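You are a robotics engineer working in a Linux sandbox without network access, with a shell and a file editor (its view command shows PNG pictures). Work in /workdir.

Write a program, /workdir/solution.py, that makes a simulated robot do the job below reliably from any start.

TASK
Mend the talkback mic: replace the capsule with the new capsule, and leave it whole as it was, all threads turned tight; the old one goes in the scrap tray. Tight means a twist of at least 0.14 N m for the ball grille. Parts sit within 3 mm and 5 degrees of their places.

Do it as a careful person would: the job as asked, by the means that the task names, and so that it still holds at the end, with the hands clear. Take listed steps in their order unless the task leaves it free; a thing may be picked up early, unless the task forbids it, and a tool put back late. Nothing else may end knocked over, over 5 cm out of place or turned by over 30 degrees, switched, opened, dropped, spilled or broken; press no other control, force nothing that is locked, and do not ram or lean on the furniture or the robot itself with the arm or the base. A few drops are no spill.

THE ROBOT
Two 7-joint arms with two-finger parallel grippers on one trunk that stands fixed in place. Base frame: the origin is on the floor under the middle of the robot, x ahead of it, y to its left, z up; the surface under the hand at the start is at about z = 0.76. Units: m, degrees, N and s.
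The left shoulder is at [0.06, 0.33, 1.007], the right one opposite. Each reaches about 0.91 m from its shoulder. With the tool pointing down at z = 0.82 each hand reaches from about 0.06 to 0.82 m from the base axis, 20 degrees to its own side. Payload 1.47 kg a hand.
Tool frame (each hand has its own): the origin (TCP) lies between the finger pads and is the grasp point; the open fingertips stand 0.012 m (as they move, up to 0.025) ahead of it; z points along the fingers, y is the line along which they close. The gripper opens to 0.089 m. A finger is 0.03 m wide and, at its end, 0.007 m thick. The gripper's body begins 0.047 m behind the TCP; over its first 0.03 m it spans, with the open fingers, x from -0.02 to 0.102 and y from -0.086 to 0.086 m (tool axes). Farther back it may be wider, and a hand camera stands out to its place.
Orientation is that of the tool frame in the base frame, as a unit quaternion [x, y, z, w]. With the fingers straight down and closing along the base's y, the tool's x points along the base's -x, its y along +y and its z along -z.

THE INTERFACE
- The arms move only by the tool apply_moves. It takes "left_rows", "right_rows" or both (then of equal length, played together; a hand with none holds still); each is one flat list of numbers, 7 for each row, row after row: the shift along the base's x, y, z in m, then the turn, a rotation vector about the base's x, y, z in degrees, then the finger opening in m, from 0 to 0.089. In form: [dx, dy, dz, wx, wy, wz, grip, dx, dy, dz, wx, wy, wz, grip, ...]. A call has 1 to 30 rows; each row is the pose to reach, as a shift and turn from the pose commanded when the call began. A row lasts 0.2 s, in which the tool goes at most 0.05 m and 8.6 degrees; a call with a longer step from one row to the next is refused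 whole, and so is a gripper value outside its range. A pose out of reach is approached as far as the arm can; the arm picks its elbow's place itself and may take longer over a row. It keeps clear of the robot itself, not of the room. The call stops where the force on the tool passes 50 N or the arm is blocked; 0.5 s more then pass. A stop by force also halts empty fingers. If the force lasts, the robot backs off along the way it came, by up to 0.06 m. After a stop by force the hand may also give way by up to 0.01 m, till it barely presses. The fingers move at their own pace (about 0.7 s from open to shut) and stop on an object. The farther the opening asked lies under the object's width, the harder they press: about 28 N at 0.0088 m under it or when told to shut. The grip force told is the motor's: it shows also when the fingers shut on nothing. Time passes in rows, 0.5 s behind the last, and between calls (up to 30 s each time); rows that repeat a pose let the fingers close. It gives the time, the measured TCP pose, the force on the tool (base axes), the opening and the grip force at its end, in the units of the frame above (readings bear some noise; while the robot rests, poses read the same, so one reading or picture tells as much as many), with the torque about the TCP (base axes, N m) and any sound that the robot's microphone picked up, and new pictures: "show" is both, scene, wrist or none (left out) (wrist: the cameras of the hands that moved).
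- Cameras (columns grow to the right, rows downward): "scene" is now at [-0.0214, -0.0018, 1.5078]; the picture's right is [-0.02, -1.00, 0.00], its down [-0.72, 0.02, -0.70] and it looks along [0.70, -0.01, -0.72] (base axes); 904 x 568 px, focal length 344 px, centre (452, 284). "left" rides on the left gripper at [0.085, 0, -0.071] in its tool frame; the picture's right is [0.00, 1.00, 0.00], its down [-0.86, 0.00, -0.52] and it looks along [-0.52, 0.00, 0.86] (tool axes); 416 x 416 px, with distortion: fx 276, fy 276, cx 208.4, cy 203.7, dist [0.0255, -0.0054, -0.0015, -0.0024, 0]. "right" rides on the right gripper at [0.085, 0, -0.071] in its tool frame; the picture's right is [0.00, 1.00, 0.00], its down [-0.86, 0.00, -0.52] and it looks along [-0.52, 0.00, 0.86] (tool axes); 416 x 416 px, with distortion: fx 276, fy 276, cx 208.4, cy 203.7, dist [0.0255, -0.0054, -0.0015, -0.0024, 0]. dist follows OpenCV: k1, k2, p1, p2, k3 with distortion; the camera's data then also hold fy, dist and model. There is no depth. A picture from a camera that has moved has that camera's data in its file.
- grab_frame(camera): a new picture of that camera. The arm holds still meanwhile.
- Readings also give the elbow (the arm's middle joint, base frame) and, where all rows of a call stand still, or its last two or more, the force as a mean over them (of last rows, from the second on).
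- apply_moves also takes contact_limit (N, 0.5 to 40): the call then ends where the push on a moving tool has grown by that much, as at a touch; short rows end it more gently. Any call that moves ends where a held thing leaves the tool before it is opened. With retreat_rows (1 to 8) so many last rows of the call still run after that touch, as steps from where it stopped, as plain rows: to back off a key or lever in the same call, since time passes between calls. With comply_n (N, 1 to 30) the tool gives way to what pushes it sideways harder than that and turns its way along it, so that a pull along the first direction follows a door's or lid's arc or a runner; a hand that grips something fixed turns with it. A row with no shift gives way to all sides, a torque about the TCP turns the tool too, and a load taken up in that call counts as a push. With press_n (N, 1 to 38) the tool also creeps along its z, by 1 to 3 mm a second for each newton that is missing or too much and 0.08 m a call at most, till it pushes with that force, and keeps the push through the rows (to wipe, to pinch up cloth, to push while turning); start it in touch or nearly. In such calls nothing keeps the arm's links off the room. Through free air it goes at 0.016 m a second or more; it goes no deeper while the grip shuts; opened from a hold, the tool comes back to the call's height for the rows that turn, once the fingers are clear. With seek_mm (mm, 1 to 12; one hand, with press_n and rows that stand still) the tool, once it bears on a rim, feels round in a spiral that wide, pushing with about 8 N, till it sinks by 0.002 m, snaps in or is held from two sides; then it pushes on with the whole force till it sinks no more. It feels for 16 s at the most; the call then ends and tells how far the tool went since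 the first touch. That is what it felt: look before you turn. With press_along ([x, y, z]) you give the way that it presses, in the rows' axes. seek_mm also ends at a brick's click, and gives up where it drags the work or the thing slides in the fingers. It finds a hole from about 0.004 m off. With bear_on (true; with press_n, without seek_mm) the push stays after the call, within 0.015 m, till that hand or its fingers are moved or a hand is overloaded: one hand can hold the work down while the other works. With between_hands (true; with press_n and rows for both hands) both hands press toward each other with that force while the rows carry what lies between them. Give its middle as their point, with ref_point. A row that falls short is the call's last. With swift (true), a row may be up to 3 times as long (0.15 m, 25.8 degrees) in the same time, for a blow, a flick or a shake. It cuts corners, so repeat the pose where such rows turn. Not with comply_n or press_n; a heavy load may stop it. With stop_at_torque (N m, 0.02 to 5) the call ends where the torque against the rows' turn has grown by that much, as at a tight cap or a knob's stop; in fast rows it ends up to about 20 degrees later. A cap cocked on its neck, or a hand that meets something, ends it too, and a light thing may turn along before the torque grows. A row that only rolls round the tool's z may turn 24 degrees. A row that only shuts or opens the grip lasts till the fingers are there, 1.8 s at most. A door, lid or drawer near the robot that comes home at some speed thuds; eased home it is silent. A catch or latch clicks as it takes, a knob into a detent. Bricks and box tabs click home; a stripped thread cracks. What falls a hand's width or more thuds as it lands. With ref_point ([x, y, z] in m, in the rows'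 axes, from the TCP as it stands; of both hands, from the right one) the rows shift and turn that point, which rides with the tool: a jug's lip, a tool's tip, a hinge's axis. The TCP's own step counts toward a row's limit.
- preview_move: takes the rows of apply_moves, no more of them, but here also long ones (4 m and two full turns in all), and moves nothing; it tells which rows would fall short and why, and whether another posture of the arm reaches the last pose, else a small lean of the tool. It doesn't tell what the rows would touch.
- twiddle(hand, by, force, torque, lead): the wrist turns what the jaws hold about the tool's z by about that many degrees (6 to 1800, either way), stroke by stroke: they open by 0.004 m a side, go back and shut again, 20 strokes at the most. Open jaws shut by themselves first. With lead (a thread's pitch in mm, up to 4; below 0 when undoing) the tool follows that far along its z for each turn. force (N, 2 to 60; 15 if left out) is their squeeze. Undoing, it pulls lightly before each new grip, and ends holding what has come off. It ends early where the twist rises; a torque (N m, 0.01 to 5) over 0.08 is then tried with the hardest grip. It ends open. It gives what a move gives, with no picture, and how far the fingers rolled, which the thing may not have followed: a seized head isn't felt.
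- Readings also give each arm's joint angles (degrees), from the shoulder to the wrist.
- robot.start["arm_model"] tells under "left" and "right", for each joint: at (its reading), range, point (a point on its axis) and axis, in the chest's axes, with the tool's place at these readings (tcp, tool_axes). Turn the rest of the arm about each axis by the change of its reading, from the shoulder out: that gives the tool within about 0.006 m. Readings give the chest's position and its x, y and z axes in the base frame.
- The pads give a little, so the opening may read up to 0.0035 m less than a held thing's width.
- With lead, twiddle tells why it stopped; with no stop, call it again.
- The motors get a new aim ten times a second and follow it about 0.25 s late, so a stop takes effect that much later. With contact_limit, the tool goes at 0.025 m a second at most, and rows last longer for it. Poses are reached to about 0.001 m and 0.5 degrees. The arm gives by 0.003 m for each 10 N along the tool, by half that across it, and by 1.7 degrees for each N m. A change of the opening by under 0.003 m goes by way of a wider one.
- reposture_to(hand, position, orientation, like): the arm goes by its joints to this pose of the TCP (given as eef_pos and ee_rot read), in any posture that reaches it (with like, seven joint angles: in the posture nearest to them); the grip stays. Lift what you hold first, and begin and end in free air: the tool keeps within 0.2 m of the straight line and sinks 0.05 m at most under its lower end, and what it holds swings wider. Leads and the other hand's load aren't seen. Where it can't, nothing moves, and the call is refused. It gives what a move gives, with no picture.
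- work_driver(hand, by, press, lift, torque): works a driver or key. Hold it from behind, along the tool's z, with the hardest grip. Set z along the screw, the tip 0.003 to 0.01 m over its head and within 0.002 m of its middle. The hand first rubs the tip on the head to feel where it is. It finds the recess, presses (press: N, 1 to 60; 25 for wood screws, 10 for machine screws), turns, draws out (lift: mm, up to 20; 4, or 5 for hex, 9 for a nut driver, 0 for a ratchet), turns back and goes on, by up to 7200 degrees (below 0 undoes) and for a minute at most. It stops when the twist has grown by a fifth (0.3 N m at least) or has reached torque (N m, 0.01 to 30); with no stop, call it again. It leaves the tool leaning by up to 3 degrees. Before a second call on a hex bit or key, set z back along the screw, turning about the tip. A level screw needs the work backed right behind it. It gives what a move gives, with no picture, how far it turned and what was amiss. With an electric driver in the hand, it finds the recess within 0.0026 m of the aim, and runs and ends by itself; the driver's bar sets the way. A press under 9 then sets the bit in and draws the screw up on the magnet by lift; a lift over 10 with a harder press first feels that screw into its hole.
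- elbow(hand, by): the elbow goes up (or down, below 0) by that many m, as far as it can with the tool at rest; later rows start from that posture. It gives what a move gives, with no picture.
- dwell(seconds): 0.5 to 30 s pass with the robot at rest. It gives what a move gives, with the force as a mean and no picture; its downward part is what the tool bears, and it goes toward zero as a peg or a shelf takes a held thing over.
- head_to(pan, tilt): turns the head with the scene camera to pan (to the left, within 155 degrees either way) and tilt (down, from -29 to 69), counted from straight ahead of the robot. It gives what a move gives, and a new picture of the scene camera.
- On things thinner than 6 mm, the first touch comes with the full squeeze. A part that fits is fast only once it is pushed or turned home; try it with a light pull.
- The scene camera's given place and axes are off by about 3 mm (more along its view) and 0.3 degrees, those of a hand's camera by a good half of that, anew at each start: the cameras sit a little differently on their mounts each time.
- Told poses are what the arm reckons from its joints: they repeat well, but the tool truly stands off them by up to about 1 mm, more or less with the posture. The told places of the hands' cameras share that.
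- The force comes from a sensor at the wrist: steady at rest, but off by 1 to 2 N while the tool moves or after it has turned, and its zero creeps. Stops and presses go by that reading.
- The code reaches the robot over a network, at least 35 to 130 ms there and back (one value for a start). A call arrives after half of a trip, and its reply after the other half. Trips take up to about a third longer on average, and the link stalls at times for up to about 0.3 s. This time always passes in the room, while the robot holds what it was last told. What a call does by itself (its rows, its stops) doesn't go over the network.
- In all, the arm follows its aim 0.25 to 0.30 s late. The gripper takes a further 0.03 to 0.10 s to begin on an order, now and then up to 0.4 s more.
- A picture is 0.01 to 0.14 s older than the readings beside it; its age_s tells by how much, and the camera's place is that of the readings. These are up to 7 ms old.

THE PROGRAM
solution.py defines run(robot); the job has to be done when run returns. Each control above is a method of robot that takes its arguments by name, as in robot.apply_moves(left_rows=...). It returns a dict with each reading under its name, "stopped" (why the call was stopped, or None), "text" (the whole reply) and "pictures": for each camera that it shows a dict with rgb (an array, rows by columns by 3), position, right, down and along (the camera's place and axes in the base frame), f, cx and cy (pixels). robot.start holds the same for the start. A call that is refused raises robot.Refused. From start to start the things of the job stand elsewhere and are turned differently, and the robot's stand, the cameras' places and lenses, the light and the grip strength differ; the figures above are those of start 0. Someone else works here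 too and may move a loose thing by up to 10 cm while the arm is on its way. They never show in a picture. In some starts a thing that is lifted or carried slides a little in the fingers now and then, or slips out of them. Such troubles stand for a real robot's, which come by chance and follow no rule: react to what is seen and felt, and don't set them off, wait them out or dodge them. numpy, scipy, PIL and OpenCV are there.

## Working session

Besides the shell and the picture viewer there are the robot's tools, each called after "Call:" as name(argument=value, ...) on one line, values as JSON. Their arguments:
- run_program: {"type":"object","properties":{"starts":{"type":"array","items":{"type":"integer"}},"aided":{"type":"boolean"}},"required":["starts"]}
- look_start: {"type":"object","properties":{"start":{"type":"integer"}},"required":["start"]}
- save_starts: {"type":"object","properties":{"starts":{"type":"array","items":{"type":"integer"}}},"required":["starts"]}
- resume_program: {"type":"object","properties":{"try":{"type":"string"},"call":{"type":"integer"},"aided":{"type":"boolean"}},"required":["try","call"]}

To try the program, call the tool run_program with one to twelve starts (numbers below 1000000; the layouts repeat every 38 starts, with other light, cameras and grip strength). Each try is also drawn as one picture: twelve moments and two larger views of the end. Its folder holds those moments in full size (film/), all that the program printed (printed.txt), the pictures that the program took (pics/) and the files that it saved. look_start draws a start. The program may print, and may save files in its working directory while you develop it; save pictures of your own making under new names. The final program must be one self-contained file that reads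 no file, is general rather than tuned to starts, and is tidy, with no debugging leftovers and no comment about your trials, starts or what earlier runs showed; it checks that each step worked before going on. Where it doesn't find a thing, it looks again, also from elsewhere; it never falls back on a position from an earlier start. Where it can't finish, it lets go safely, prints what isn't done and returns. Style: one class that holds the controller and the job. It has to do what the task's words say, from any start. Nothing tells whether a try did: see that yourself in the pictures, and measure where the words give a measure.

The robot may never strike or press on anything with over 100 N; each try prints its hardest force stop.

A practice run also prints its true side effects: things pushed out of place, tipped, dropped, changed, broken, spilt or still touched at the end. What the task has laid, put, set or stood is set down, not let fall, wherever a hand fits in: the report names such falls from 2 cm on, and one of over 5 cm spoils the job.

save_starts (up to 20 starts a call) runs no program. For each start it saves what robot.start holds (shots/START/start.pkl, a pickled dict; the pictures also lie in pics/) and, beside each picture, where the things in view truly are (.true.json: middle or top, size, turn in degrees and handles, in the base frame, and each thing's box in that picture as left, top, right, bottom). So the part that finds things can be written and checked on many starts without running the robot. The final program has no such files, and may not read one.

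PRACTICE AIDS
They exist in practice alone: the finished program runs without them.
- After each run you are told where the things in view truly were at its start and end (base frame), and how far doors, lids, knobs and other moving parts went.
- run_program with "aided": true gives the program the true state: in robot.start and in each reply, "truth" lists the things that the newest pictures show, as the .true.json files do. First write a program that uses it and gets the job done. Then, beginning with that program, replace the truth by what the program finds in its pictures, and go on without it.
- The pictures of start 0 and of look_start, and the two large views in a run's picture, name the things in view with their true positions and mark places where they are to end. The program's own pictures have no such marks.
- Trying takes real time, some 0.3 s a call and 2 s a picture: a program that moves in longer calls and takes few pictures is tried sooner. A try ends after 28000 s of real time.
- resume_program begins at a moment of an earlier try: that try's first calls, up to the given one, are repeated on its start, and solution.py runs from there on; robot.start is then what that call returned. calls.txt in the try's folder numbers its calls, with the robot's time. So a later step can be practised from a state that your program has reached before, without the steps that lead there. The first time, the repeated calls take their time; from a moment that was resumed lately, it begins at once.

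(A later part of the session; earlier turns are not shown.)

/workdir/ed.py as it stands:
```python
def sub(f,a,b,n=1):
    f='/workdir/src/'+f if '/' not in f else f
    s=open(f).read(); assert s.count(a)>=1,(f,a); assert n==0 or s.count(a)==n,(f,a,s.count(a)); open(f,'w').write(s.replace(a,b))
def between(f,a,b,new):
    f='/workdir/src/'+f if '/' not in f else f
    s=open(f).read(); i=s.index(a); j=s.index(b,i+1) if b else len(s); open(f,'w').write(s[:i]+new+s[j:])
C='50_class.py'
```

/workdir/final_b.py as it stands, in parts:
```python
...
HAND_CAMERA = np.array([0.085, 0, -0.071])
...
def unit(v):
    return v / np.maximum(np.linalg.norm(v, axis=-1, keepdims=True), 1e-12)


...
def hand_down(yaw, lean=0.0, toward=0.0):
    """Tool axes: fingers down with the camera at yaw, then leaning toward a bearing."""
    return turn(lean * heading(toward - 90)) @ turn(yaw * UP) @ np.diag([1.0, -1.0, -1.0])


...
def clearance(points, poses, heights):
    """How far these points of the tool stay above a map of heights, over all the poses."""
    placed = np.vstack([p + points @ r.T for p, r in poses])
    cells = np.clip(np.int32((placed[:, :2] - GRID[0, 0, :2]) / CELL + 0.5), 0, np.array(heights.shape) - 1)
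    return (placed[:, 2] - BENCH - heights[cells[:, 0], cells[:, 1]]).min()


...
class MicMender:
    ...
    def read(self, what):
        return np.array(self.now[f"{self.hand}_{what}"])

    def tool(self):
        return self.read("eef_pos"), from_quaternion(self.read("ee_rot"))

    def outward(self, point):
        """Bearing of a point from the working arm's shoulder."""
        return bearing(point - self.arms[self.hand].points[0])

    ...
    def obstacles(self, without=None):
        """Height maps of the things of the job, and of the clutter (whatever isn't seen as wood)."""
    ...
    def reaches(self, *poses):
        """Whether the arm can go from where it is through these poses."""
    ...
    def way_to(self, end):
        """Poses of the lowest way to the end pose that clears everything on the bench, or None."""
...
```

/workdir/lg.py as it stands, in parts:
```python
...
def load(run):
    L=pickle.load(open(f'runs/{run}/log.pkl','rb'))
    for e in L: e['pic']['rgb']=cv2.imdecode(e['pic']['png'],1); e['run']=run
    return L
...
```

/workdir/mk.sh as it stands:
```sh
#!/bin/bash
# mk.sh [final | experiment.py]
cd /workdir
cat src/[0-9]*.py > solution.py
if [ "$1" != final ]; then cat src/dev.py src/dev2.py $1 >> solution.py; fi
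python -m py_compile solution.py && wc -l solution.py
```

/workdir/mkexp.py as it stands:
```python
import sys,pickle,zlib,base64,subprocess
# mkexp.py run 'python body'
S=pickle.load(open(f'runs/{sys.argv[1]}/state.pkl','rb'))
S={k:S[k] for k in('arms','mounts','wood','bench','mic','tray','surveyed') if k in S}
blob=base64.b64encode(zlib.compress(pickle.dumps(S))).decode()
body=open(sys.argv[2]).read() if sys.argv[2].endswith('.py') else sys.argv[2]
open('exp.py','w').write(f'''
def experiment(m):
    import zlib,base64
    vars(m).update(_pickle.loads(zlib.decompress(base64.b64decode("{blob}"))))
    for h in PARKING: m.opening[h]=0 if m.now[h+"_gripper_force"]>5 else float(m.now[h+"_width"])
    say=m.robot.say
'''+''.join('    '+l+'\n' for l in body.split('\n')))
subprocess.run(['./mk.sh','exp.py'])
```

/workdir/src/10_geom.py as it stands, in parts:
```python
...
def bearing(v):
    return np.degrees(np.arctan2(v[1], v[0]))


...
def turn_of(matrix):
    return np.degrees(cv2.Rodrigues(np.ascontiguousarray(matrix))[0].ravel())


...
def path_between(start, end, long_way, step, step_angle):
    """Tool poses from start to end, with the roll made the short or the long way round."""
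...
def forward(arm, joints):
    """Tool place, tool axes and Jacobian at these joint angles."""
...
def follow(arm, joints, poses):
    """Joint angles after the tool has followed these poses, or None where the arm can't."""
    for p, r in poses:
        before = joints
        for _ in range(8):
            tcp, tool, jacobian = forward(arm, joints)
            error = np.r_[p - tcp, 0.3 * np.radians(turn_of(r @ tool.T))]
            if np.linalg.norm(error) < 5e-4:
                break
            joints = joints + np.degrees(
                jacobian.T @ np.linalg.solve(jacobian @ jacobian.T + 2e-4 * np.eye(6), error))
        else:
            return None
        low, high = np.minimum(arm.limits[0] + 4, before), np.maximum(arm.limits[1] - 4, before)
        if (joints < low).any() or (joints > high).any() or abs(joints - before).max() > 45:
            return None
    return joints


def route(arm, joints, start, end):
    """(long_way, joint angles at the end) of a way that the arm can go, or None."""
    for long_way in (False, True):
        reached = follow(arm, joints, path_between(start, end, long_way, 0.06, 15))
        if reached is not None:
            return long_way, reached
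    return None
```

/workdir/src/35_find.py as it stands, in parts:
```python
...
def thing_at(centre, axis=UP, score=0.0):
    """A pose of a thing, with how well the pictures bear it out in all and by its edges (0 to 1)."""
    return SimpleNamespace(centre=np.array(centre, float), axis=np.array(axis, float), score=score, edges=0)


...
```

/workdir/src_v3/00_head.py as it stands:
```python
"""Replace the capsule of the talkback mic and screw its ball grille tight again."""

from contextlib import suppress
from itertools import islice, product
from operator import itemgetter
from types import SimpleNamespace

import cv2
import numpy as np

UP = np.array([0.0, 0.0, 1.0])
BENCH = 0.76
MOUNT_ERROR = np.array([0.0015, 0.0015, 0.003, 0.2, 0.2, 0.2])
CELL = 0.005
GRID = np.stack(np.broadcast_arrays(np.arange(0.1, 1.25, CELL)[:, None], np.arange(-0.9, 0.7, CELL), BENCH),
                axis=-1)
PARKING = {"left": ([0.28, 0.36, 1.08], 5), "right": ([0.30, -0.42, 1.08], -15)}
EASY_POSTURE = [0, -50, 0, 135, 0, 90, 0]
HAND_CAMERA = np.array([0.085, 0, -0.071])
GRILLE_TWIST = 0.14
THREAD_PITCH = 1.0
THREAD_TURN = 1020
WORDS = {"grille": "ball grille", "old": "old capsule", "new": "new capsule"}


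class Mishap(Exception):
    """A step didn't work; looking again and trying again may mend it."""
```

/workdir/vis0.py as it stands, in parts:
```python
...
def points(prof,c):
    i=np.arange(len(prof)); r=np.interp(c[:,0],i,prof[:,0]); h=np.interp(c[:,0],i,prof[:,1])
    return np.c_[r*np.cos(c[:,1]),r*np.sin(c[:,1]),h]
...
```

```bash
cd /workdir && cat mp.py; ls runs/037_start2006/pics/*.png | wc -l; ls runs/037_start2006/pics/*.png | xargs -n1 basename | tr '\n' ' '; python mp.py 037_start2006 6 0.6 10 33; sed -n '/^def tray_coordinates/,$p' src/35_find.py; cat src/22_colour.py; sed -n '/^def make_view/,/^def project/p' src/20_cam.py
```

```text
import sys,cv2,numpy as np,glob,os
# mp.py run cols scale first last : montage of a run's own pictures
run,cols,sc,a,b=sys.argv[1],int(sys.argv[2]),float(sys.argv[3]),int(sys.argv[4]),int(sys.argv[5])
ims=[]
for f in sorted(glob.glob(f'runs/{run}/pics/*.png')):
    n=os.path.basename(f)
    if a<=int(n[:3])<=b and 'scene' not in n:
        im=cv2.resize(np.clip(cv2.imread(f)*1.3,0,255).astype(np.uint8),None,fx=sc,fy=sc,interpolation=cv2.INTER_AREA); cv2.putText(im,n[:-4],(3,14),0,0.5,(0,255,255),1); ims.append(im)
while len(ims)%cols: ims.append(ims[0]*0)
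cv2.imwrite('v/a.png',np.vstack([np.hstack(ims[i:i+cols]) for i in range(0,len(ims),cols)]))
45
000_left.png 000_right.png 000_scene.png 005_scene.png 007_right.png 010_right.png 013_right.png 015_right.png 018_right.png 020_right.png 024_right.png 046_right.png 052_right.png 055_right.png 057_right.png 060_right.png 066_right.png 074_right.png 076_right.png 078_right.png 080_right.png 082_right.png 084_right.png 090_right.png 093_right.png 095_right.png 097_right.png 099_right.png 101_right.png 104_right.png 107_right.png 112_right.png 116_right.png 128_right.png 130_right.png 132_right.png 134_right.png 137_right.png 143_right.png 145_right.png 154_right.png 156_right.png 159_right.png 175_right.png 177_right.png def tray_coordinates(tray, points):
    """Distances of points from the tray's middle, along its long and its short side."""
    return abs((points - tray.centre) @ np.column_stack([tray.axis, np.cross(UP, tray.axis)]))


def area_not_red(view, tray):
    """The area (m^2) of the largest patch inside the tray that isn't the tray's own red."""
    ticks = np.arange(-0.07, 0.07, 0.001)
    level = tray.centre + np.stack(np.broadcast_arrays(ticks[:, None], ticks, TRAY[2]), axis=-1)
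    inside = (tray_coordinates(tray, level) < TRAY[:2] / 2 - 0.006).all(axis=-1)
    other = np.maximum(view.materials["grey"], view.materials["wood"]) * view.clear
    patches = np.uint8(inside & (sample(other, project(view, level)) > 0.5))
    patches = cv2.morphologyEx(patches, cv2.MORPH_OPEN, np.ones((3, 3)))
    return cv2.connectedComponentsWithStats(patches)[2][1:, cv2.CC_STAT_AREA].max(initial=0) * 1e-6


# ---------------------------------------------------------------- colours

def between(x, a, b, c=1e3, d=2e3):
    """1 from b to c, fading to 0 at a and at d."""
    return np.clip(np.minimum((x - a) / (b - a), (d - x) / (d - c)), 0, 1)


def material_maps(colour):
    """How well each pixel suits each material, from 0 to 1."""
    r, g, b = np.log(colour + 0.02).transpose(2, 0, 1)
    green, blue, light = g - r, b - r, (r + g) / 2
    maps = {
        "wood": between(green, -0.2, -0.1, 0.12, 0.2) * between(blue, -0.45, -0.3, 0.22, 0.38)
        * between(light, -1.9, -1.4),
        "slate": between(blue, 0.35, 0.6, 1.05, 1.3) * between(-light, 0.1, 0.5),
        "mesh": between(blue, 0.25, 0.45, 0.8, 0.95) * between(light, -1.5, -1.1),
        "blue": between(blue - green, 0.1, 0.5) * between(blue - 1.6 * green, -0.05, 0.2)
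        * between(blue, 0.1, 0.4) * between(light, -2.3, -1.8),
        "brown": between(green, -0.75, -0.55, -0.2, -0.08) * between(-light, 0.2, 0.6),
        "black": np.maximum(between(-light, 0.7, 1.2), between(blue, 0.15, 0.4) * between(-light, 0, 0.7))
        * between(-blue, -1.2, -0.8),
        "gold": between(green, -0.25, -0.12) * between(light, -1.6, -1.1)
        * np.maximum(between(-blue, -0.6, -0.1), between(light, 0.1, 0.4)),
        "grey": between(green, -0.1, 0.0, 0.3, 0.4) * between(blue, -0.1, 0.15, 0.8, 1.0),
        "red": between(-green, 0.45, 0.7),
    }
    pale = 0.7 * maps["grey"] * between(light, -0.9, -0.5)
    maps["ground"] = np.max([maps["wood"], maps["red"], pale], axis=0)
    return maps
def make_view(picture, tool_axes=np.eye(3)):
    """A picture with its camera; colours are relative to the wood of the bench."""
    rgb = cv2.GaussianBlur(picture["rgb"].astype(np.float32), (0, 0), 0.7)
    red, green, blue = rgb.transpose(2, 0, 1) + 1
    woody = (red > 50) & (red < 250) & (abs(green / red - 0.73) < 0.18) & (blue / red < 0.6)
    wood = np.median(rgb[woody], axis=0) if woody.mean() > 0.03 else np.float32([150, 110, 55])
    colour = rgb / wood
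    r, g, b = colour.transpose(2, 0, 1)
    view = SimpleNamespace(
        materials=material_maps(colour), clear=np.ones_like(r),
        contrast=np.dstack([0.6 * r, 2 * (g - r), 0.7 * (b - r)]),
        told_eye=np.array(picture["position"]), tool_axes=tool_axes,
        told_axes=np.array([picture["right"], picture["down"], picture["along"]]),
        focal=np.array([picture["f"], picture.get("fy", picture["f"])]),
        middle=np.array([picture["cx"], picture["cy"]]),
        distortion=np.array(picture.get("dist", np.zeros(5)), float))
    return remount(view, np.zeros(6))


def remount(view, mount):
    """Correct the camera's told place by a shift (m) and a turn (degrees) in tool axes."""
    view.eye = view.told_eye + view.tool_axes @ mount[:3]
    view.axes = view.told_axes @ turn(view.tool_axes @ mount[3:]).T
    return view


def distort(view, flat):
    x, y = flat[..., 0], flat[..., 1]
    k1, k2, p1, p2, k3 = view.distortion
    rr = np.minimum(x * x + y * y, 2.0)
    gain = 1 + rr * (k1 + rr * (k2 + rr * k3))
    return np.stack([x * gain + 2 * p1 * x * y + p2 * (rr + 2 * x * x),
                     y * gain + 2 * p2 * x * y + p1 * (rr + 2 * y * y)], axis=-1)


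def project(view, points):
```

View /workdir/v/a.png

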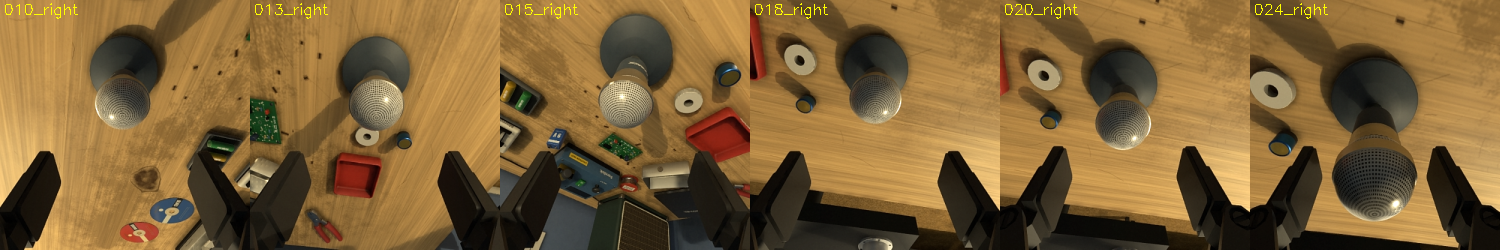

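```bash
cd /workdir && python mp.py 037_start2006 5 0.75 52 116; sed -n '/^def spot_tray/,/^def tray_coordinates/p' src/35_find.py
```

```text
def spot_tray(view):
    """The red tray's middle and the bearing of its long side, if the view shows all of it."""
    red = cv2.morphologyEx(np.uint8(view.materials["red"] > 0.5), cv2.MORPH_CLOSE, np.ones((3, 3)))
    whole = cv2.erode(view.clear, np.ones((3, 3)), borderValue=0)
    best = None
    for contour in cv2.findContours(red, cv2.RETR_EXTERNAL, cv2.CHAIN_APPROX_NONE)[0]:
        pixels = contour[:, 0].astype(float)
        if len(pixels) < 60 or sample(whole, pixels).min() < 0.5:
            continue
        rim = np.float32(on_level(view, pixels, BENCH + TRAY[2] / 2)[:, :2] * 1000)
        middle, sides, yaw = cv2.minAreaRect(rim)
        squareness = cv2.contourArea(cv2.convexHull(rim)) / max(sides[0] * sides[1], 1)
        score = squareness - abs(np.sort(sides)[::-1] - TRAY[:2] * 1000 - 8).sum() / 300
        if score > 0.72 and (best is None or score > best.score):
            best = thing_at([middle[0] / 1000, middle[1] / 1000, BENCH],
                            heading(yaw + 90 * (sides[1] > sides[0])), score)
    return best


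def fit_on_top(view, name, mic, anyhow):
    """Fit a part on top of the mic: in or over its seat, or, if anyhow, also perched in any way."""
    guesses = [thing_at(mic.centre + (SEAT[name] + proud) * UP) for proud in (0, 0.004, 0.008)]
    seated = best_of(fit([view], PARTS[name], guess, [0.001, 0.001, 0.003], [2, 2, 0]) for guess in guesses)
    perched = spot(view, PARTS[name], guesses[0].centre, 0.02) if anyhow and seated.score < 0.62 else []
    return best_of([seated] + [thing for thing in perched if gap(thing.centre, mic.centre) < 0.02])


def tray_coordinates(tray, points):
```

View /workdir/v/a.png

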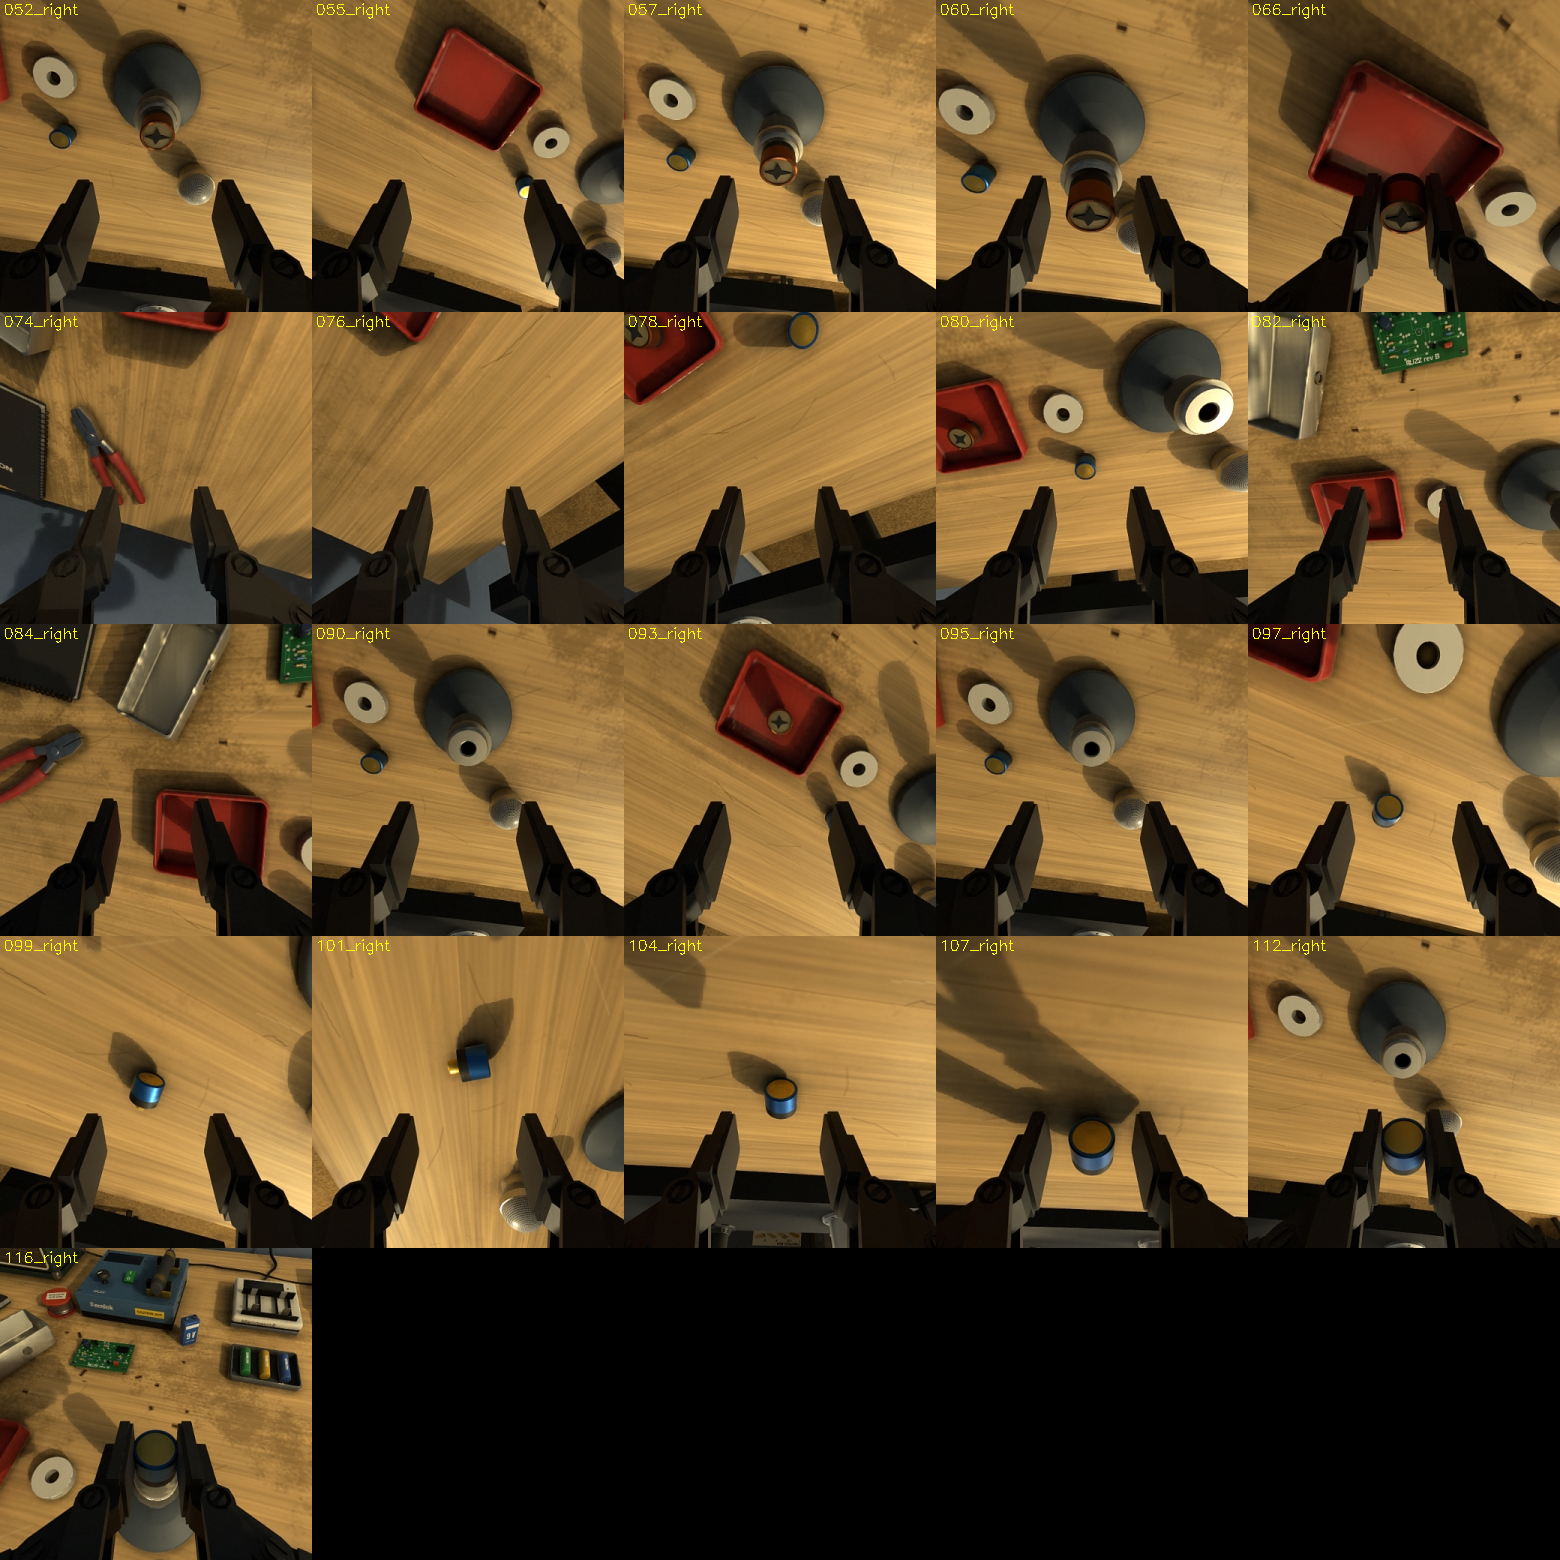

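```bash
cd /workdir && sed -n '64,95p' runs/037_start2006/calls.txt | tr '\n' ';'; echo; ls runs/037_start2006; cat runs/037_start2006/pics/066_right.json | head -c 900; echo; cat runs/037_start2006/pics/074_right.json | head -c 600; echo;  cat runs/037_start2006/pics/055_right.json | head -c 600; ./mk.sh
```

```text
64 225.6 s apply_moves;65 225.7 s grab_frame;66 227.5 s apply_moves;67 227.6 s grab_frame;68 229.6 s apply_moves;69 229.7 s grab_frame;70 231.3 s apply_moves;71 232.7 s apply_moves;72 237.8 s apply_moves;73 241.8 s apply_moves;74 241.9 s grab_frame;75 244.6 s apply_moves;76 244.7 s grab_frame;77 247.0 s apply_moves;78 247.1 s grab_frame;79 249.5 s apply_moves;80 249.5 s grab_frame;81 253.2 s apply_moves;82 253.2 s grab_frame;83 256.4 s apply_moves;84 256.5 s grab_frame;85 261.7 s apply_moves;86 261.8 s grab_frame;87 262.8 s apply_moves;88 265.2 s apply_moves;89 265.2 s grab_frame;90 266.3 s apply_moves;91 268.1 s apply_moves;92 269.7 s apply_moves;93 271.9 s apply_moves;94 272.0 s grab_frame;95 275.4 s apply_moves;
calls.txt
film
film.png
pics
printed.txt
solution.py
{"position": [0.747, 0.0872, 0.905], "right": [0.5178, -0.8555, 0.0012], "down": [-0.7307, -0.4416, 0.5207], "along": [-0.4449, -0.2704, -0.8538], "f": 276.0, "cx": 208.4, "cy": 203.7, "fy": 276.0, "dist": [0.0255, -0.0054, -0.0015, -0.0024, 0], "model": "radial", "age_s": 0.128}
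{"position": [0.6416, 0.0758, 0.9843], "right": [-0.9621, -0.1532, -0.2255], "down": [-0.2617, 0.7506, 0.6067], "along": [0.0763, 0.6427, -0.7623], "f": 276.0, "cx": 208.4, "cy": 203.7, "fy": 276.0, "dist": [0.0255, -0.0054, -0.0015, -0.0024, 0], "model": "radial", "age_s": 0.117}
{"position": [0.7277, 0.087, 1.0011], "right": [0.5285, -0.849, -0.0042], "down": [-0.7259, -0.4545, 0.5164], "along": [-0.4402, -0.2699, -0.8564], "f": 276.0, "cx": 208.4, "cy": 203.7, "fy": 276.0, "dist": [0.0255, -0.0054, -0.0015, -0.0024, 0], "model": "radial", "age_s": 0.113}1639 solution.py
```

```bash
cd /workdir && sed -n '36,72p' runs/037_start2006/calls.txt | tr '\n' ';'; echo; grep -n -A12 '>> put_down' runs/034_start100/log.txt | sed -n '14,34p' | cut -c1-150
```

```text
36 180.3 s apply_moves;37 181.5 s dwell;38 183.1 s apply_moves;39 184.4 s apply_moves;40 186.5 s apply_moves;41 186.6 s grab_frame;42 189.7 s apply_moves;43 189.8 s grab_frame;44 192.2 s apply_moves;45 192.3 s grab_frame;46 193.3 s apply_moves;47 195.7 s apply_moves;48 195.8 s grab_frame;49 196.9 s apply_moves;50 198.7 s apply_moves;51 201.7 s apply_moves;52 204.7 s apply_moves;53 204.8 s grab_frame;54 207.8 s apply_moves;55 208.9 s dwell;56 210.5 s apply_moves;57 212.3 s apply_moves;58 219.4 s apply_moves;59 219.5 s grab_frame;60 221.7 s apply_moves;61 221.8 s grab_frame;62 223.7 s apply_moves;63 223.8 s grab_frame;64 225.6 s apply_moves;65 225.7 s grab_frame;66 227.5 s apply_moves;67 227.6 s grab_frame;68 229.6 s apply_moves;69 229.7 s grab_frame;70 231.3 s apply_moves;71 232.7 s apply_moves;72 237.8 s apply_moves;
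--
73:   >> put_down
74-#52 apply_moves {'right_rows': 11} t=185.9 p=[0.6224, 0.0445, 0.8353] F=[-0.2, 0.0, -0.4] T=[0.0, -0.04, 0.0] w=0.0255 g=24.2 J=[26, 50, 14, 66, -1
75-#53 pic 13 right put_down new capsule:[0.567, -0.056, 0.775]/143.0/0 ball grille:[0.601, -0.315, 0.786]/76.0/0 capsule:[0.622, 0.044, 0.814]/-70.0/
76-   held True c=[-0.001, 0.0005, 0.0216] a=[0.01, 0.0, -1.0] room c=[0.6219, 0.0435, 0.8137] a=[0.01, 0.0, 1.0]
77-#54 apply_moves {'right_rows': 13, 'contact_limit': 4} t=189.0 p=[0.6236, 0.0446, 0.801] F=[0.2, 0.1, 0.3] T=[-0.01, 0.0, 0.0] w=0.0255 g=23.7 J=[2
78-#55 dwell {'seconds': 0.6} t=190.2 p=[0.6227, 0.0446, 0.8008] F=[0.11, -0.13, 0.21] T=[0.02, 0.03, 0.0] w=0.0255 g=23.5 J=[26, 53, 13, 67, -12, 62,
79-#56 apply_moves {'right_rows': 4} t=191.7 p=[0.6227, 0.0446, 0.8008] F=[0.06, -0.06, -0.01] T=[-0.01, 0.01, -0.01] w=0.0415 g=0.1 J=[26, 53, 13, 67
80-#57 apply_moves {'right_rows': 4} t=193.1 p=[0.6227, 0.0441, 0.8556] F=[0.3, -0.2, -0.1] T=[0.03, 0.05, -0.01] w=0.0415 g=0.0 J=[26, 49, 14, 64, -1
81-   >> old_capsule_is_in_tray
82-   >> find_tray
83-#58 apply_moves {'right_rows': 4} t=194.5 p=[0.6103, 0.0359, 0.931] F=[-0.1, 0.1, 0.1] T=[0.0, -0.01, 0.0] w=0.0415 g=0.3 J=[25, 42, 14, 64, -10, 7
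84-#59 pic 14 right find_tray new capsule:[0.567, -0.056, 0.775]/143.0/0 ball grille:[0.601, -0.315, 0.786]/76.0/0 capsule:[0.622, 0.044, 0.779]/-70.0
85-   in tray True
```

Call:
run_program(starts=[2006], aided=true)

```text
start 2006: the program ran to its end; ended at 393 s after 134 calls; force stops 0; side effects: none; picture: runs/038_start2006/film.png
truly, at the start (base frame, m): new capsule middle [0.609, -0.079, 0.775], turned -59.0 degrees; ball grille middle [0.685, -0.18, 0.874], turned -90.0 degrees; scrap tray top [0.675, 0.045, 0.764], turned -88.0 degrees
truly, at the end (base frame, m): new capsule middle [0.684, -0.18, 0.863], turned -65.0 degrees; ball grille middle [0.684, -0.18, 0.874], turned -84.0 degrees; capsule middle [0.678, 0.045, 0.779], turned -71.0 degrees; scrap tray top [0.676, 0.045, 0.764], turned -88.0 degrees
truly, parts that move: heat knob turns from 0 (shut) to 270 (open) degrees: 0 at the start, 0 to 0 on the way, 0 at the end; soldering station switch turns from -12 (shut) to 12 (open) degrees: -12 at the start, -12 to -12 on the way, -12 at the end; left spring contact slides from 0 (shut) to 5 (open) mm: -0 at the start, -0 to -0 on the way, -0 at the end; tool drawer slides from 0 (shut) to 320 (open) mm: 0 at the start, 0 to 0 on the way, 0 at the end; lead drawer slides from 0 (shut) to 320 (open) mm: 0 at the start, 0 to 0 on the way, 0 at the end
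The ball grille is tightened with 0.23 N m.
The mic is mended.
```

```bash
cd /workdir && sed -n '/^def fit_held/,/^def /p' src/35_find.py; grep -n -B1 -A14 '>> put_down' runs/038_start2006/log.txt | sed -n '17,34p' | cut -c1-230; cat > e13.py <<'E'
print('J',m.read('joint angles'),m.tool()[0],'tray',m.tray.centre)
m.on_mic=None
for z in (0.779,0.79,0.80):
    m.loose['old']=thing_at([0.673,0.043,z])
    point=m.tray.centre; (known, clutter), body, out = m.obstacles(), m.body(), m.outward(point); n=np.zeros(5,int)
    for spin, lean, farther in product(range(-150, 151, 30), (0, 15, 30, 45), (0, 0.04, 0.08, 0.14)):
        r = hand_down(out + spin, lean, out); p = point - r @ [0.015, 0, 0.17 + farther]; eye = p + r @ HAND_CAMERA; pose=(p,r)
        sight = point + np.arange(0.055, 0.2, 0.005)[:, None] * unit(eye - point)
        c=[clearance(sight, [(0, np.eye(3))], known) > 0, clearance(body, [pose], np.maximum(known, clutter)) > 0.018, m.reaches(pose), z==0.779 and spin in(0,30) and bool(m.way_to(pose))]
        n+=c+[all(c[:3])]
    print(z,'sight, body, reach, way, all',n)
E
python mkexp.py 038_start2006 e13.py
```

```text
def fit_held(view, shape, before, r):
    """Fit a part that may have slid between the fingers since it was last seen."""
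    guesses = [thing_at(before.centre + slide * way, before.axis)
               for way in ([r[:, 2], -UP] if r[2, 2] > -0.95 else [r[:, 2]])
               for slide in np.arange(-0.004, 0.025, 0.004)]
    return best_of(fit([view], shape, guess, [0.0015, 0.0005, 0.003], [0.5, 4, 0.5], r) for guess in guesses)


def spot_tray(view):
--
72-#51 apply_moves {'right_rows': 12} t=200.7 p=[0.6853, -0.1797, 0.9136] F=[-0.2, -0.2, -0.6] T=[0.03, -0.03, 0.01] w=0.0256 g=28.3 J=[7, 37, 9, 74, -5, 69, 3] ['heard: pop']
73:   >> put_down
74-#52 apply_moves {'right_rows': 11} t=203.7 p=[0.6759, 0.0442, 0.8362] F=[0.0, -0.2, -0.6] T=[0.02, 0.0, 0.0] w=0.0256 g=27.7 J=[26, 60, 12, 49, -11, 68, 4] 
75-#53 pic 13 right put_down new capsule:[0.609, -0.079, 0.775]/-59.0/0 ball grille:[0.574, -0.265, 0.786]/-98.0/0 capsule:[0.677, 0.044, 0.812]/-71.0/4 talkback microphone:[0.685, -0.18, 0.808]/-90.0/0
76-   held True c=[-0.0007, 0.0007, 0.0241] a=[0.01, -0.0, -1.0] room c=[0.6771, 0.044, 0.8122] a=[-0.05, -0.02, 1.0]
77-#54 apply_moves {'right_rows': 13, 'contact_limit': 4} t=206.6 p=[0.6764, 0.0439, 0.8042] F=[0.7, 0.0, 0.8] T=[0.01, 0.08, 0.0] w=0.0256 g=28.1 J=[26, 62, 11, 51, -11, 64, 5] ['stopped in row 10 (right hand): the force on the t
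78-#55 dwell {'seconds': 0.6} t=207.8 p=[0.6763, 0.044, 0.8042] F=[0.74, -0.15, 0.82] T=[0.01, 0.11, 0.01] w=0.0256 g=27.9 J=[26, 62, 11, 51, -11, 64, 5] 
79-#56 apply_moves {'right_rows': 4} t=209.4 p=[0.6763, 0.044, 0.8042] F=[0.59, -0.07, 0.58] T=[0.0, 0.09, 0.01] w=0.0422 g=0.1 J=[26, 62, 11, 51, -11, 64, 5] 
80-#57 apply_moves {'right_rows': 4} t=210.8 p=[0.6726, 0.0427, 0.8588] F=[0.1, 0.0, 0.2] T=[-0.01, 0.02, 0.0] w=0.0422 g=0.1 J=[26, 57, 12, 50, -11, 70, 4] 
81-   >> old_capsule_is_in_tray
82-   >> find_tray
83-#58 apply_moves {'right_rows': 4} t=212.3 p=[0.6264, 0.0136, 0.9209] F=[0.3, 0.2, 0.1] T=[-0.04, 0.04, -0.01] w=0.0422 g=0.0 J=[20, 30, 14, 90, -9, 46, 5] 
84-#59 pic 14 right find_tray new capsule:[0.609, -0.079, 0.775]/-59.0/0 ball grille:[0.574, -0.265, 0.786]/-98.0/0 capsule:[0.678, 0.045, 0.779]/-71.0/0 talkback microphone:[0.685, -0.18, 0.808]/-90.0/0
85-   in tray True
86-   >> next_step
87-   >> inspect_mic
1657 solution.py
```

Call:
resume_program(try="037_start2006", call=57, aided=true)

```text
start 2006: the program ran to its end; ended at 212 s after 0 calls; force stops 0; side effects: none; picture: runs/039_start2006/film.png
truly, at the start (base frame, m): new capsule middle [0.609, -0.079, 0.775], turned -59.0 degrees; ball grille middle [0.685, -0.18, 0.874], turned -90.0 degrees; scrap tray top [0.675, 0.045, 0.764], turned -88.0 degrees
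truly, at the end (base frame, m): new capsule middle [0.609, -0.079, 0.775], turned -59.0 degrees; ball grille middle [0.576, -0.264, 0.786], turned -98.0 degrees; capsule middle [0.673, 0.043, 0.779], turned -71.0 degrees; scrap tray top [0.675, 0.045, 0.764], turned -88.0 degrees; scrap tray middle [0.675, 0.045, 0.772], turned -88.0 degrees; capsule holder middle [0.675, -0.065, 0.766], turned -90.0 degrees; open pedal shell middle [0.84, 0.095, 0.778], turned -114.0 degrees; pedal circuit board middle [0.865, -0.05, 0.77], turned -86.0 degrees; talkback microphone middle [0.685, -0.181, 0.808], turned -89.0 degrees; pliers middle [0.724, 0.275, 0.768], turned -62.0 degrees; tool drawer middle [0.53, 0.035, 0.623], slid to 0.0 (shut 0.0, open 0.32); solder reel middle [0.965, 0.075, 0.774], turned -70.0 degrees; heat knob middle [0.99, -0.015, 0.822], turned to 0.0 degrees (shut 0.0, open 270.0); block battery middle [0.935, -0.175, 0.784], turned -55.0 degrees; soldering station switch middle [1.009, -0.055, 0.815], turned to -12.0 degrees (shut -12.0, open 12.0); notebook middle [0.91, 0.3, 0.766], turned -13.0 degrees
truly, parts that move: heat knob turns from 0 (shut) to 270 (open) degrees: 0 at the start, 0 to 0 on the way, 0 at the end; soldering station switch turns from -12 (shut) to 12 (open) degrees: -12 at the start, -12 to -12 on the way, -12 at the end; right spring contact slides from 0 (shut) to 5 (open) mm: -0 at the start, -0 to -0 on the way, -0 at the end; tool drawer slides from 0 (shut) to 320 (open) mm: 0 at the start, 0 to 0 on the way, 0 at the end; lead drawer slides from 0 (shut) to 320 (open) mm: 0 at the start, 0 to 0 on the way, 0 at the end
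J [30.4 71.9  4.8 22.  -4.6 86.4  1. ] [0.6721 0.0424 0.8551] tray [0.67674884 0.0483797  0.76      ]
0.779 sight, body, reach, way, all [176 176   0   0   0]
0.79 sight, body, reach, way, all [165 176   0   0   0]
0.8 sight, body, reach, way, all [ 79 176   0   0   0]
```

```bash
cd /workdir && cat > t17.py <<'E'
import pickle,numpy as np
from itertools import product
exec(''.join(open(f'src/{f}').read() for f in ['00_head.py','10_geom.py']))
arm=pickle.load(open('runs/038_start2006/state.pkl','rb'))['arms']['right']
J=np.array([30.4,71.9,4.8,22.,-4.6,86.4,1.]); p0,r0,_=forward(arm,J); print('model',p0.round(4),'told [0.6721 0.0424 0.8551]')
p0=np.array([0.6721,0.0424,0.8551])
point=np.array([0.6767,0.0484,0.76]); out=bearing(point-arm.points[0])
def why(joints,poses):
    for k,(p,r) in enumerate(poses):
        before=joints
        for it in range(8):
            tcp,tool,jac=forward(arm,joints); e=np.r_[p-tcp,0.3*np.radians(turn_of(r@tool.T))]
            if np.linalg.norm(e)<5e-4: break
            joints=joints+np.degrees(jac.T@np.linalg.solve(jac@jac.T+2e-4*np.eye(6),e))
        else: return 'noconv',k,joints.round()
        low,high=np.minimum(arm.limits[0]+4,before),np.maximum(arm.limits[1]-4,before)
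        if (joints<low).any() or (joints>high).any(): return 'limit',k,joints.round()
        if abs(joints-before).max()>45: return 'jump',k,(joints-before).round()
    return 'ok',k,joints.round()
for spin,lean,far in product((0,60),(0,15,30),(0,0.08)):
    r=hand_down(out+spin,lean,out); p=point-r@[0.015,0,0.17+far]
    print(spin,lean,far,why(J,path_between((p0,r0),(p,r),False,0.06,15)))
E
python t17.py
```

```text
model [0.6723 0.0423 0.8554] told [0.6721 0.0424 0.8551]
0 0 0 ('noconv', 0, array([31., 68.,  5., 23., -4., 89.,  1.]))
0 0 0.08 ('noconv', 0, array([31., 67.,  4., 23., -4., 90.,  1.]))
0 15 0 ('limit', 0, array([ 33.,  94.,   6., -24.,  -6., 103.,  -1.]))
0 15 0.08 ('limit', 0, array([ 33.,  88.,   5., -17.,  -6., 103.,  -0.]))
0 30 0 ('limit', 0, array([ 34., 100.,   6., -32.,  -6., 102.,  -1.]))
0 30 0.08 ('limit', 0, array([ 34., 100.,   6., -35.,  -6., 106.,  -1.]))
60 0 0 ('noconv', 0, array([ 30.,  70.,   6.,  23.,  -5.,  87., -11.]))
60 0 0.08 ('noconv', 0, array([ 30.,  69.,   5.,  23.,  -5.,  88., -11.]))
60 15 0 ('limit', 0, array([ 32.,  85.,   6.,  -3.,  -6.,  96., -10.]))
60 15 0.08 ('limit', 0, array([ 32.,  84.,   6.,  -4.,  -6.,  98., -10.]))
60 30 0 ('limit', 0, array([ 32.,  90.,   6., -12.,  -6.,  98.,  -9.]))
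60 30 0.08 ('limit', 0, array([ 32.,  90.,   6., -15.,  -6., 100.,  -9.]))
```

```bash
cd /workdir && python - <<'E'
from ed import *
sub('10_geom.py','''    """Joint angles after the tool has followed these poses, or None where the arm can't."""
    for p, r in poses:''','''    """Joint angles after the tool has followed these poses, or None where the arm can't."""
    joints = np.r_[joints[:3], max(joints[3], 40), joints[4:]]      # a stretched elbow bends the usual way
    for p, r in poses:''')
E
cat >> t17.py <<'E'
n=0
for spin,lean,far in product(range(-150,151,30),(0,15,30,45),(0,0.04,0.08,0.14)):
    r=hand_down(out+spin,lean,out); p=point-r@[0.015,0,0.17+far]
    n+=route(arm,J,(p0,r0),(p,r)) is not None
print('reachable now',n)
E
python t17.py | tail -1; python mkexp.py 038_start2006 "m.on_mic=None; m.screwed=0; m.loose['old']=thing_at([0.673,0.043,0.779])
print('in tray',m.old_capsule_is_in_tray(), m.read('joint angles'))"
```

```text
reachable now 129
1648 solution.py
```

Call:
resume_program(try="037_start2006", call=57, aided=true)

```text
start 2006: the program crashed; ended at 213 s after 1 calls; force stops 0; side effects: none; picture: runs/040_start2006/film.png
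truly, at the start (base frame, m): new capsule middle [0.609, -0.079, 0.775], turned -59.0 degrees; ball grille middle [0.685, -0.18, 0.874], turned -90.0 degrees; scrap tray top [0.675, 0.045, 0.764], turned -88.0 degrees
truly, at the end (base frame, m): new capsule middle [0.609, -0.079, 0.775], turned -59.0 degrees; ball grille middle [0.576, -0.264, 0.786], turned -98.0 degrees; capsule middle [0.673, 0.043, 0.779], turned -71.0 degrees; scrap tray top [0.675, 0.045, 0.764], turned -88.0 degrees; scrap tray middle [0.675, 0.045, 0.772], turned -88.0 degrees; capsule holder middle [0.675, -0.065, 0.766], turned -90.0 degrees; open pedal shell middle [0.84, 0.095, 0.778], turned -114.0 degrees; talkback microphone middle [0.685, -0.181, 0.808], turned -89.0 degrees; pedal circuit board middle [0.865, -0.05, 0.77], turned -86.0 degrees; pliers middle [0.724, 0.275, 0.768], turned -62.0 degrees; tool drawer middle [0.53, 0.035, 0.623], slid to 0.0 (shut 0.0, open 0.32); notebook middle [0.91, 0.3, 0.766], turned -13.0 degrees; soldering station middle [1.03, -0.06, 0.797], turned -90.0 degrees; rechargeable cell middle [0.9, -0.27, 0.771], turned -90.0 degrees; rechargeable cell middle [0.9, -0.298, 0.771], turned -90.0 degrees; cell tray middle [0.9, -0.298, 0.766], turned -90.0 degrees
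truly, parts that move: tool drawer slides from 0 (shut) to 320 (open) mm: 0 at the start, 0 to 0 on the way, 0 at the end
Traceback (most recent call last):
  File "solution.py", line 1637, in run
    try: (experiment(m) if 'experiment' in globals() else m.mend())
          ~~~~~~~~~~^^^
  File "solution.py", line 1648, in experiment
    print('in tray',m.old_capsule_is_in_tray(), m.read('joint angles'))
                    ~~~~~~~~~~~~~~~~~~~~~~~~^^
  File "solution.py", line 1619, in g
    try: r=f(self,*a,**k)
           ~^^^^^^^^^^^^^
  File "solution.py", line 1161, in old_capsule_is_in_tray
    views = [self.find_tray()]
             ~~~~~~~~~~~~~~^^
  File "solution.py", line 1619, in g
    try: r=f(self,*a,**k)
           ~^^^^^^^^^^^^^
  File "solution.py", line 1100, in find_tray
    view = self.look_at(place, 0.17, slant=0)
  File "solution.py", line 1007, in look_at
    self.travel(pose, poses)
    ~~~~~~~~~~~^^^^^^^^^^^^^
  File "solution.py", line 925, in travel
    raise Mishap("the arm didn't get where it was sent")
<run_path>.Mishap: the arm didn't get where it was sent
```

```bash
cd /workdir && ls runs/037_start2002/pics/*.png | xargs -n1 basename | tr '\n' ' '; python mp.py 037_start2002 6 0.62 72 135
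```

```text
000_left.png 000_right.png 000_scene.png 005_scene.png 007_right.png 010_right.png 013_right.png 015_right.png 018_right.png 020_right.png 024_right.png 045_right.png 052_right.png 054_right.png 056_right.png 060_right.png 065_right.png 072_right.png 074_right.png 077_right.png 079_right.png 081_right.png 085_right.png 090_right.png 093_right.png 097_right.png 105_right.png 107_right.png 109_right.png 112_right.png 115_right.png 120_right.png 123_right.png 133_right.png 135_right.png 138_right.png 140_right.png 143_right.png 149_right.png 151_right.png 160_right.png 162_right.png 166_right.png 180_right.png 182_right.png 
```

View /workdir/v/a.png

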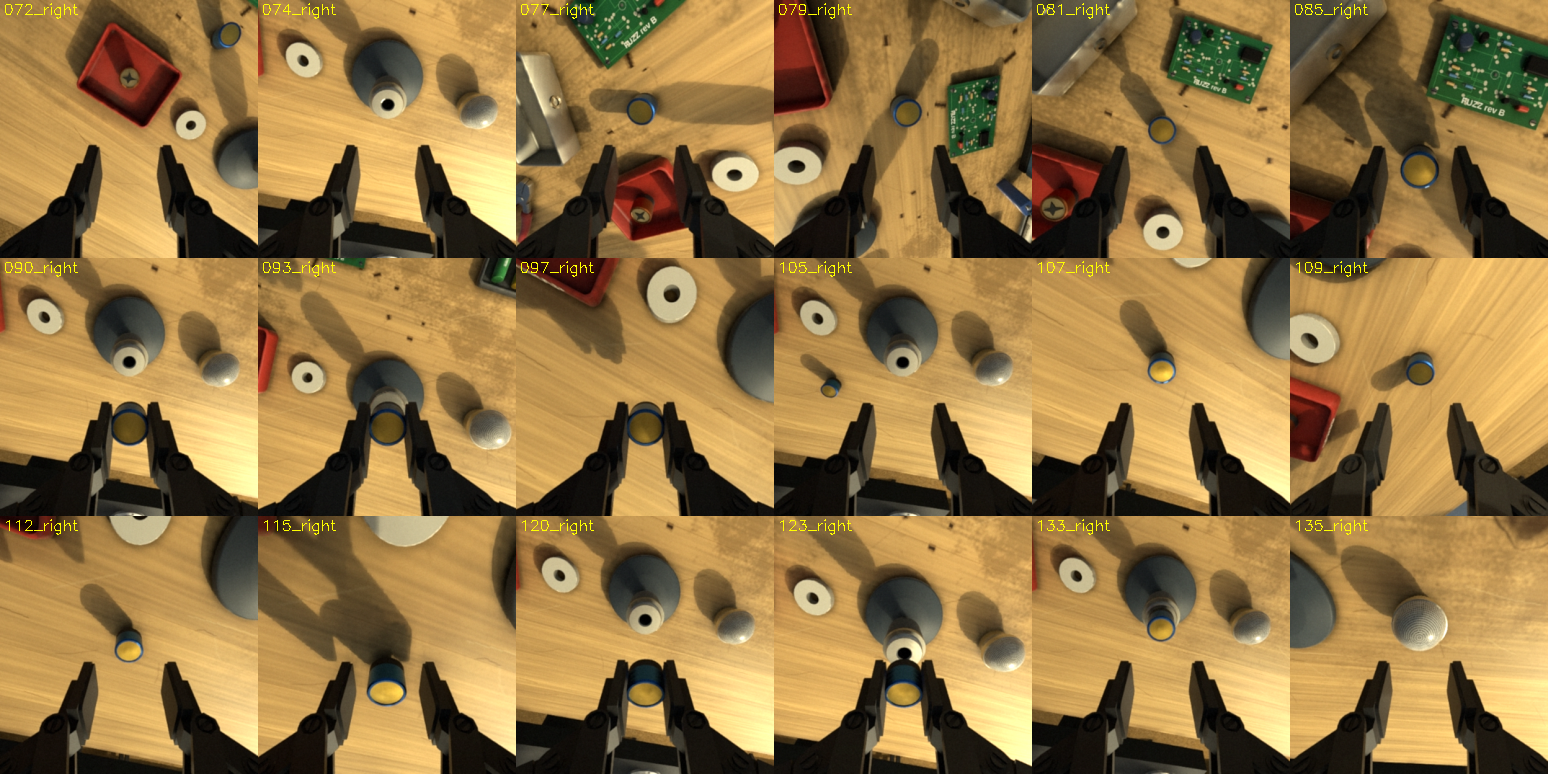

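```bash
cd /workdir && head -12 runs/040_start2006/log.txt | cut -c1-600; grep -h "didn't get where" runs/0[23]*/printed.txt | wc -l; python - <<'E'
import re,glob,numpy as np
# elbow angles seen in earlier logged runs
rows=[]
for f in glob.glob('runs/0[123]*/log.txt'):
    tag=''
    for l in open(f):
        if '>>' in l: tag=l.strip()
        m=re.search(r"right_rows.*J=(\[.*?\])",l)
        if m:
            J=eval(m.group(1))
            if J[3]<36: rows.append((f[5:-8],tag,J[3]))
import collections
print(collections.Counter((a,b) for a,b,c in rows).most_common(60)); print(sorted(c for *_,c in rows)[:40])
E
```

```text
   >> old_capsule_is_in_tray
   >> find_tray
#1 apply_moves {'right_rows': 4} t=213.4 p=[0.6662, 0.0396, 0.8684] F=[-0.2, -0.1, -0.1] T=[0.01, -0.04, 0.01] w=0.0422 g=0.0 J=[32, 85, 1, -4, -1, 96, 0] 
   !! MISHAP the arm didn't get where it was sent in find_tray
   Traceback (most recent call last):
  File "solution.py", line 1637, in run
    try: (experiment(m) if 'experiment' in globals() else m.mend())
          ~~~~~~~~~~^^^
  File "solution.py", line 1648, in experiment
    print('in tray',m.old_capsule_is_in_tray(), m.read('joint angles'))
                    ~~~~~~~~~~~~~~~~~~~~~~~~^^
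  File "solution.py", line 1619, in g
3
[(('034_start1006', '>> locate:grille'), 8), (('028_start107', '>> pick:new'), 4), (('021_start16', '>> pick:new'), 4), (('034_start16', '>> pick:new'), 4), (('034_start1', '>> locate:grille'), 4), (('018_start15', '>> put_down'), 3), (('022_start37', '>> inspect_mic'), 3), (('028_start3', '>> clear_hands'), 3), (('021_start9', '>> put_down'), 3), (('016_start37', ''), 3), (('022_start21', '>> put_down'), 3), (('023_start33', '>> locate:old'), 3), (('021_start0', '>> pick:new'), 3), (('022_start9', '>> put_down'), 3), (('022_start31', '>> pick:new'), 3), (('021_start4', '>> put_down'), 3), (('022_start17', '>> put_down'), 2), (('023_start25', '>> locate:new'), 2), (('028_start109', '>> find_tray'), 2), (('028_start109', '>> clear_hands'), 2), (('021_start16', '>> put_down'), 2), (('028_start108', '>> clear_hands'), 2), (('022_start26', '>> locate:new'), 2), (('021_start6', '>> put_down'), 2), (('021_start13', '>> put_down'), 2), (('034_start1', '>> clear_hands'), 2), (('016_start27', ''), 1), (('021_start18', '>> put_down'), 1), (('028_start107', '>> put_down'), 1), (('018_start15', '>> locate:new'), 1), (('018_start15', '>> clear_hands'), 1), (('021_start5', '>> find_tray'), 1), (('021_start5', '>> clear_hands'), 1), (('034_start22', '>> line_up'), 1), (('034_start22', '>> push_home'), 1), (('028_start3', '>> find_tray'), 1), (('028_start3', '>> push_home'), 1), (('022_start35', '>> inspect_mic'), 1), (('022_start7', '>> clear_hands'), 1), (('028_start108', '>> find_tray'), 1), (('028_start102', '>> locate:new'), 1), (('024_start19', '>> find_tray'), 1), (('024_start19', '>> locate:grille'), 1), (('024_start19', '>> clear_hands'), 1), (('028_start11', '>> push_home'), 1), (('024_start6', '>> put_down'), 1), (('021_start1', '>> put_down'),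 1), (('023_start19', '>> find_tray'), 1), (('023_start19', '>> clear_hands'), 1), (('034_start1006', '>> put_down'), 1), (('034_start7', '>> clear_hands'), 1), (('023_start33', '>> clear_hands'), 1), (('021_start0', '>> locate:new'), 1), (('021_start0', '>> clear_hands'), 1), (('024_start33', '>> locate:old'), 1), (('024_start33', '>> clear_hands'), 1), (('023_start32', '>> clear_hands'), 1)]
[18, 18, 20, 20, 20, 21, 21, 21, 22, 22, 22, 22, 22, 23, 23, 24, 24, 24, 25, 25, 25, 25, 26, 26, 26, 26, 27, 27, 27, 28, 28, 28, 28, 28, 29, 29, 29, 29, 29, 29]
```

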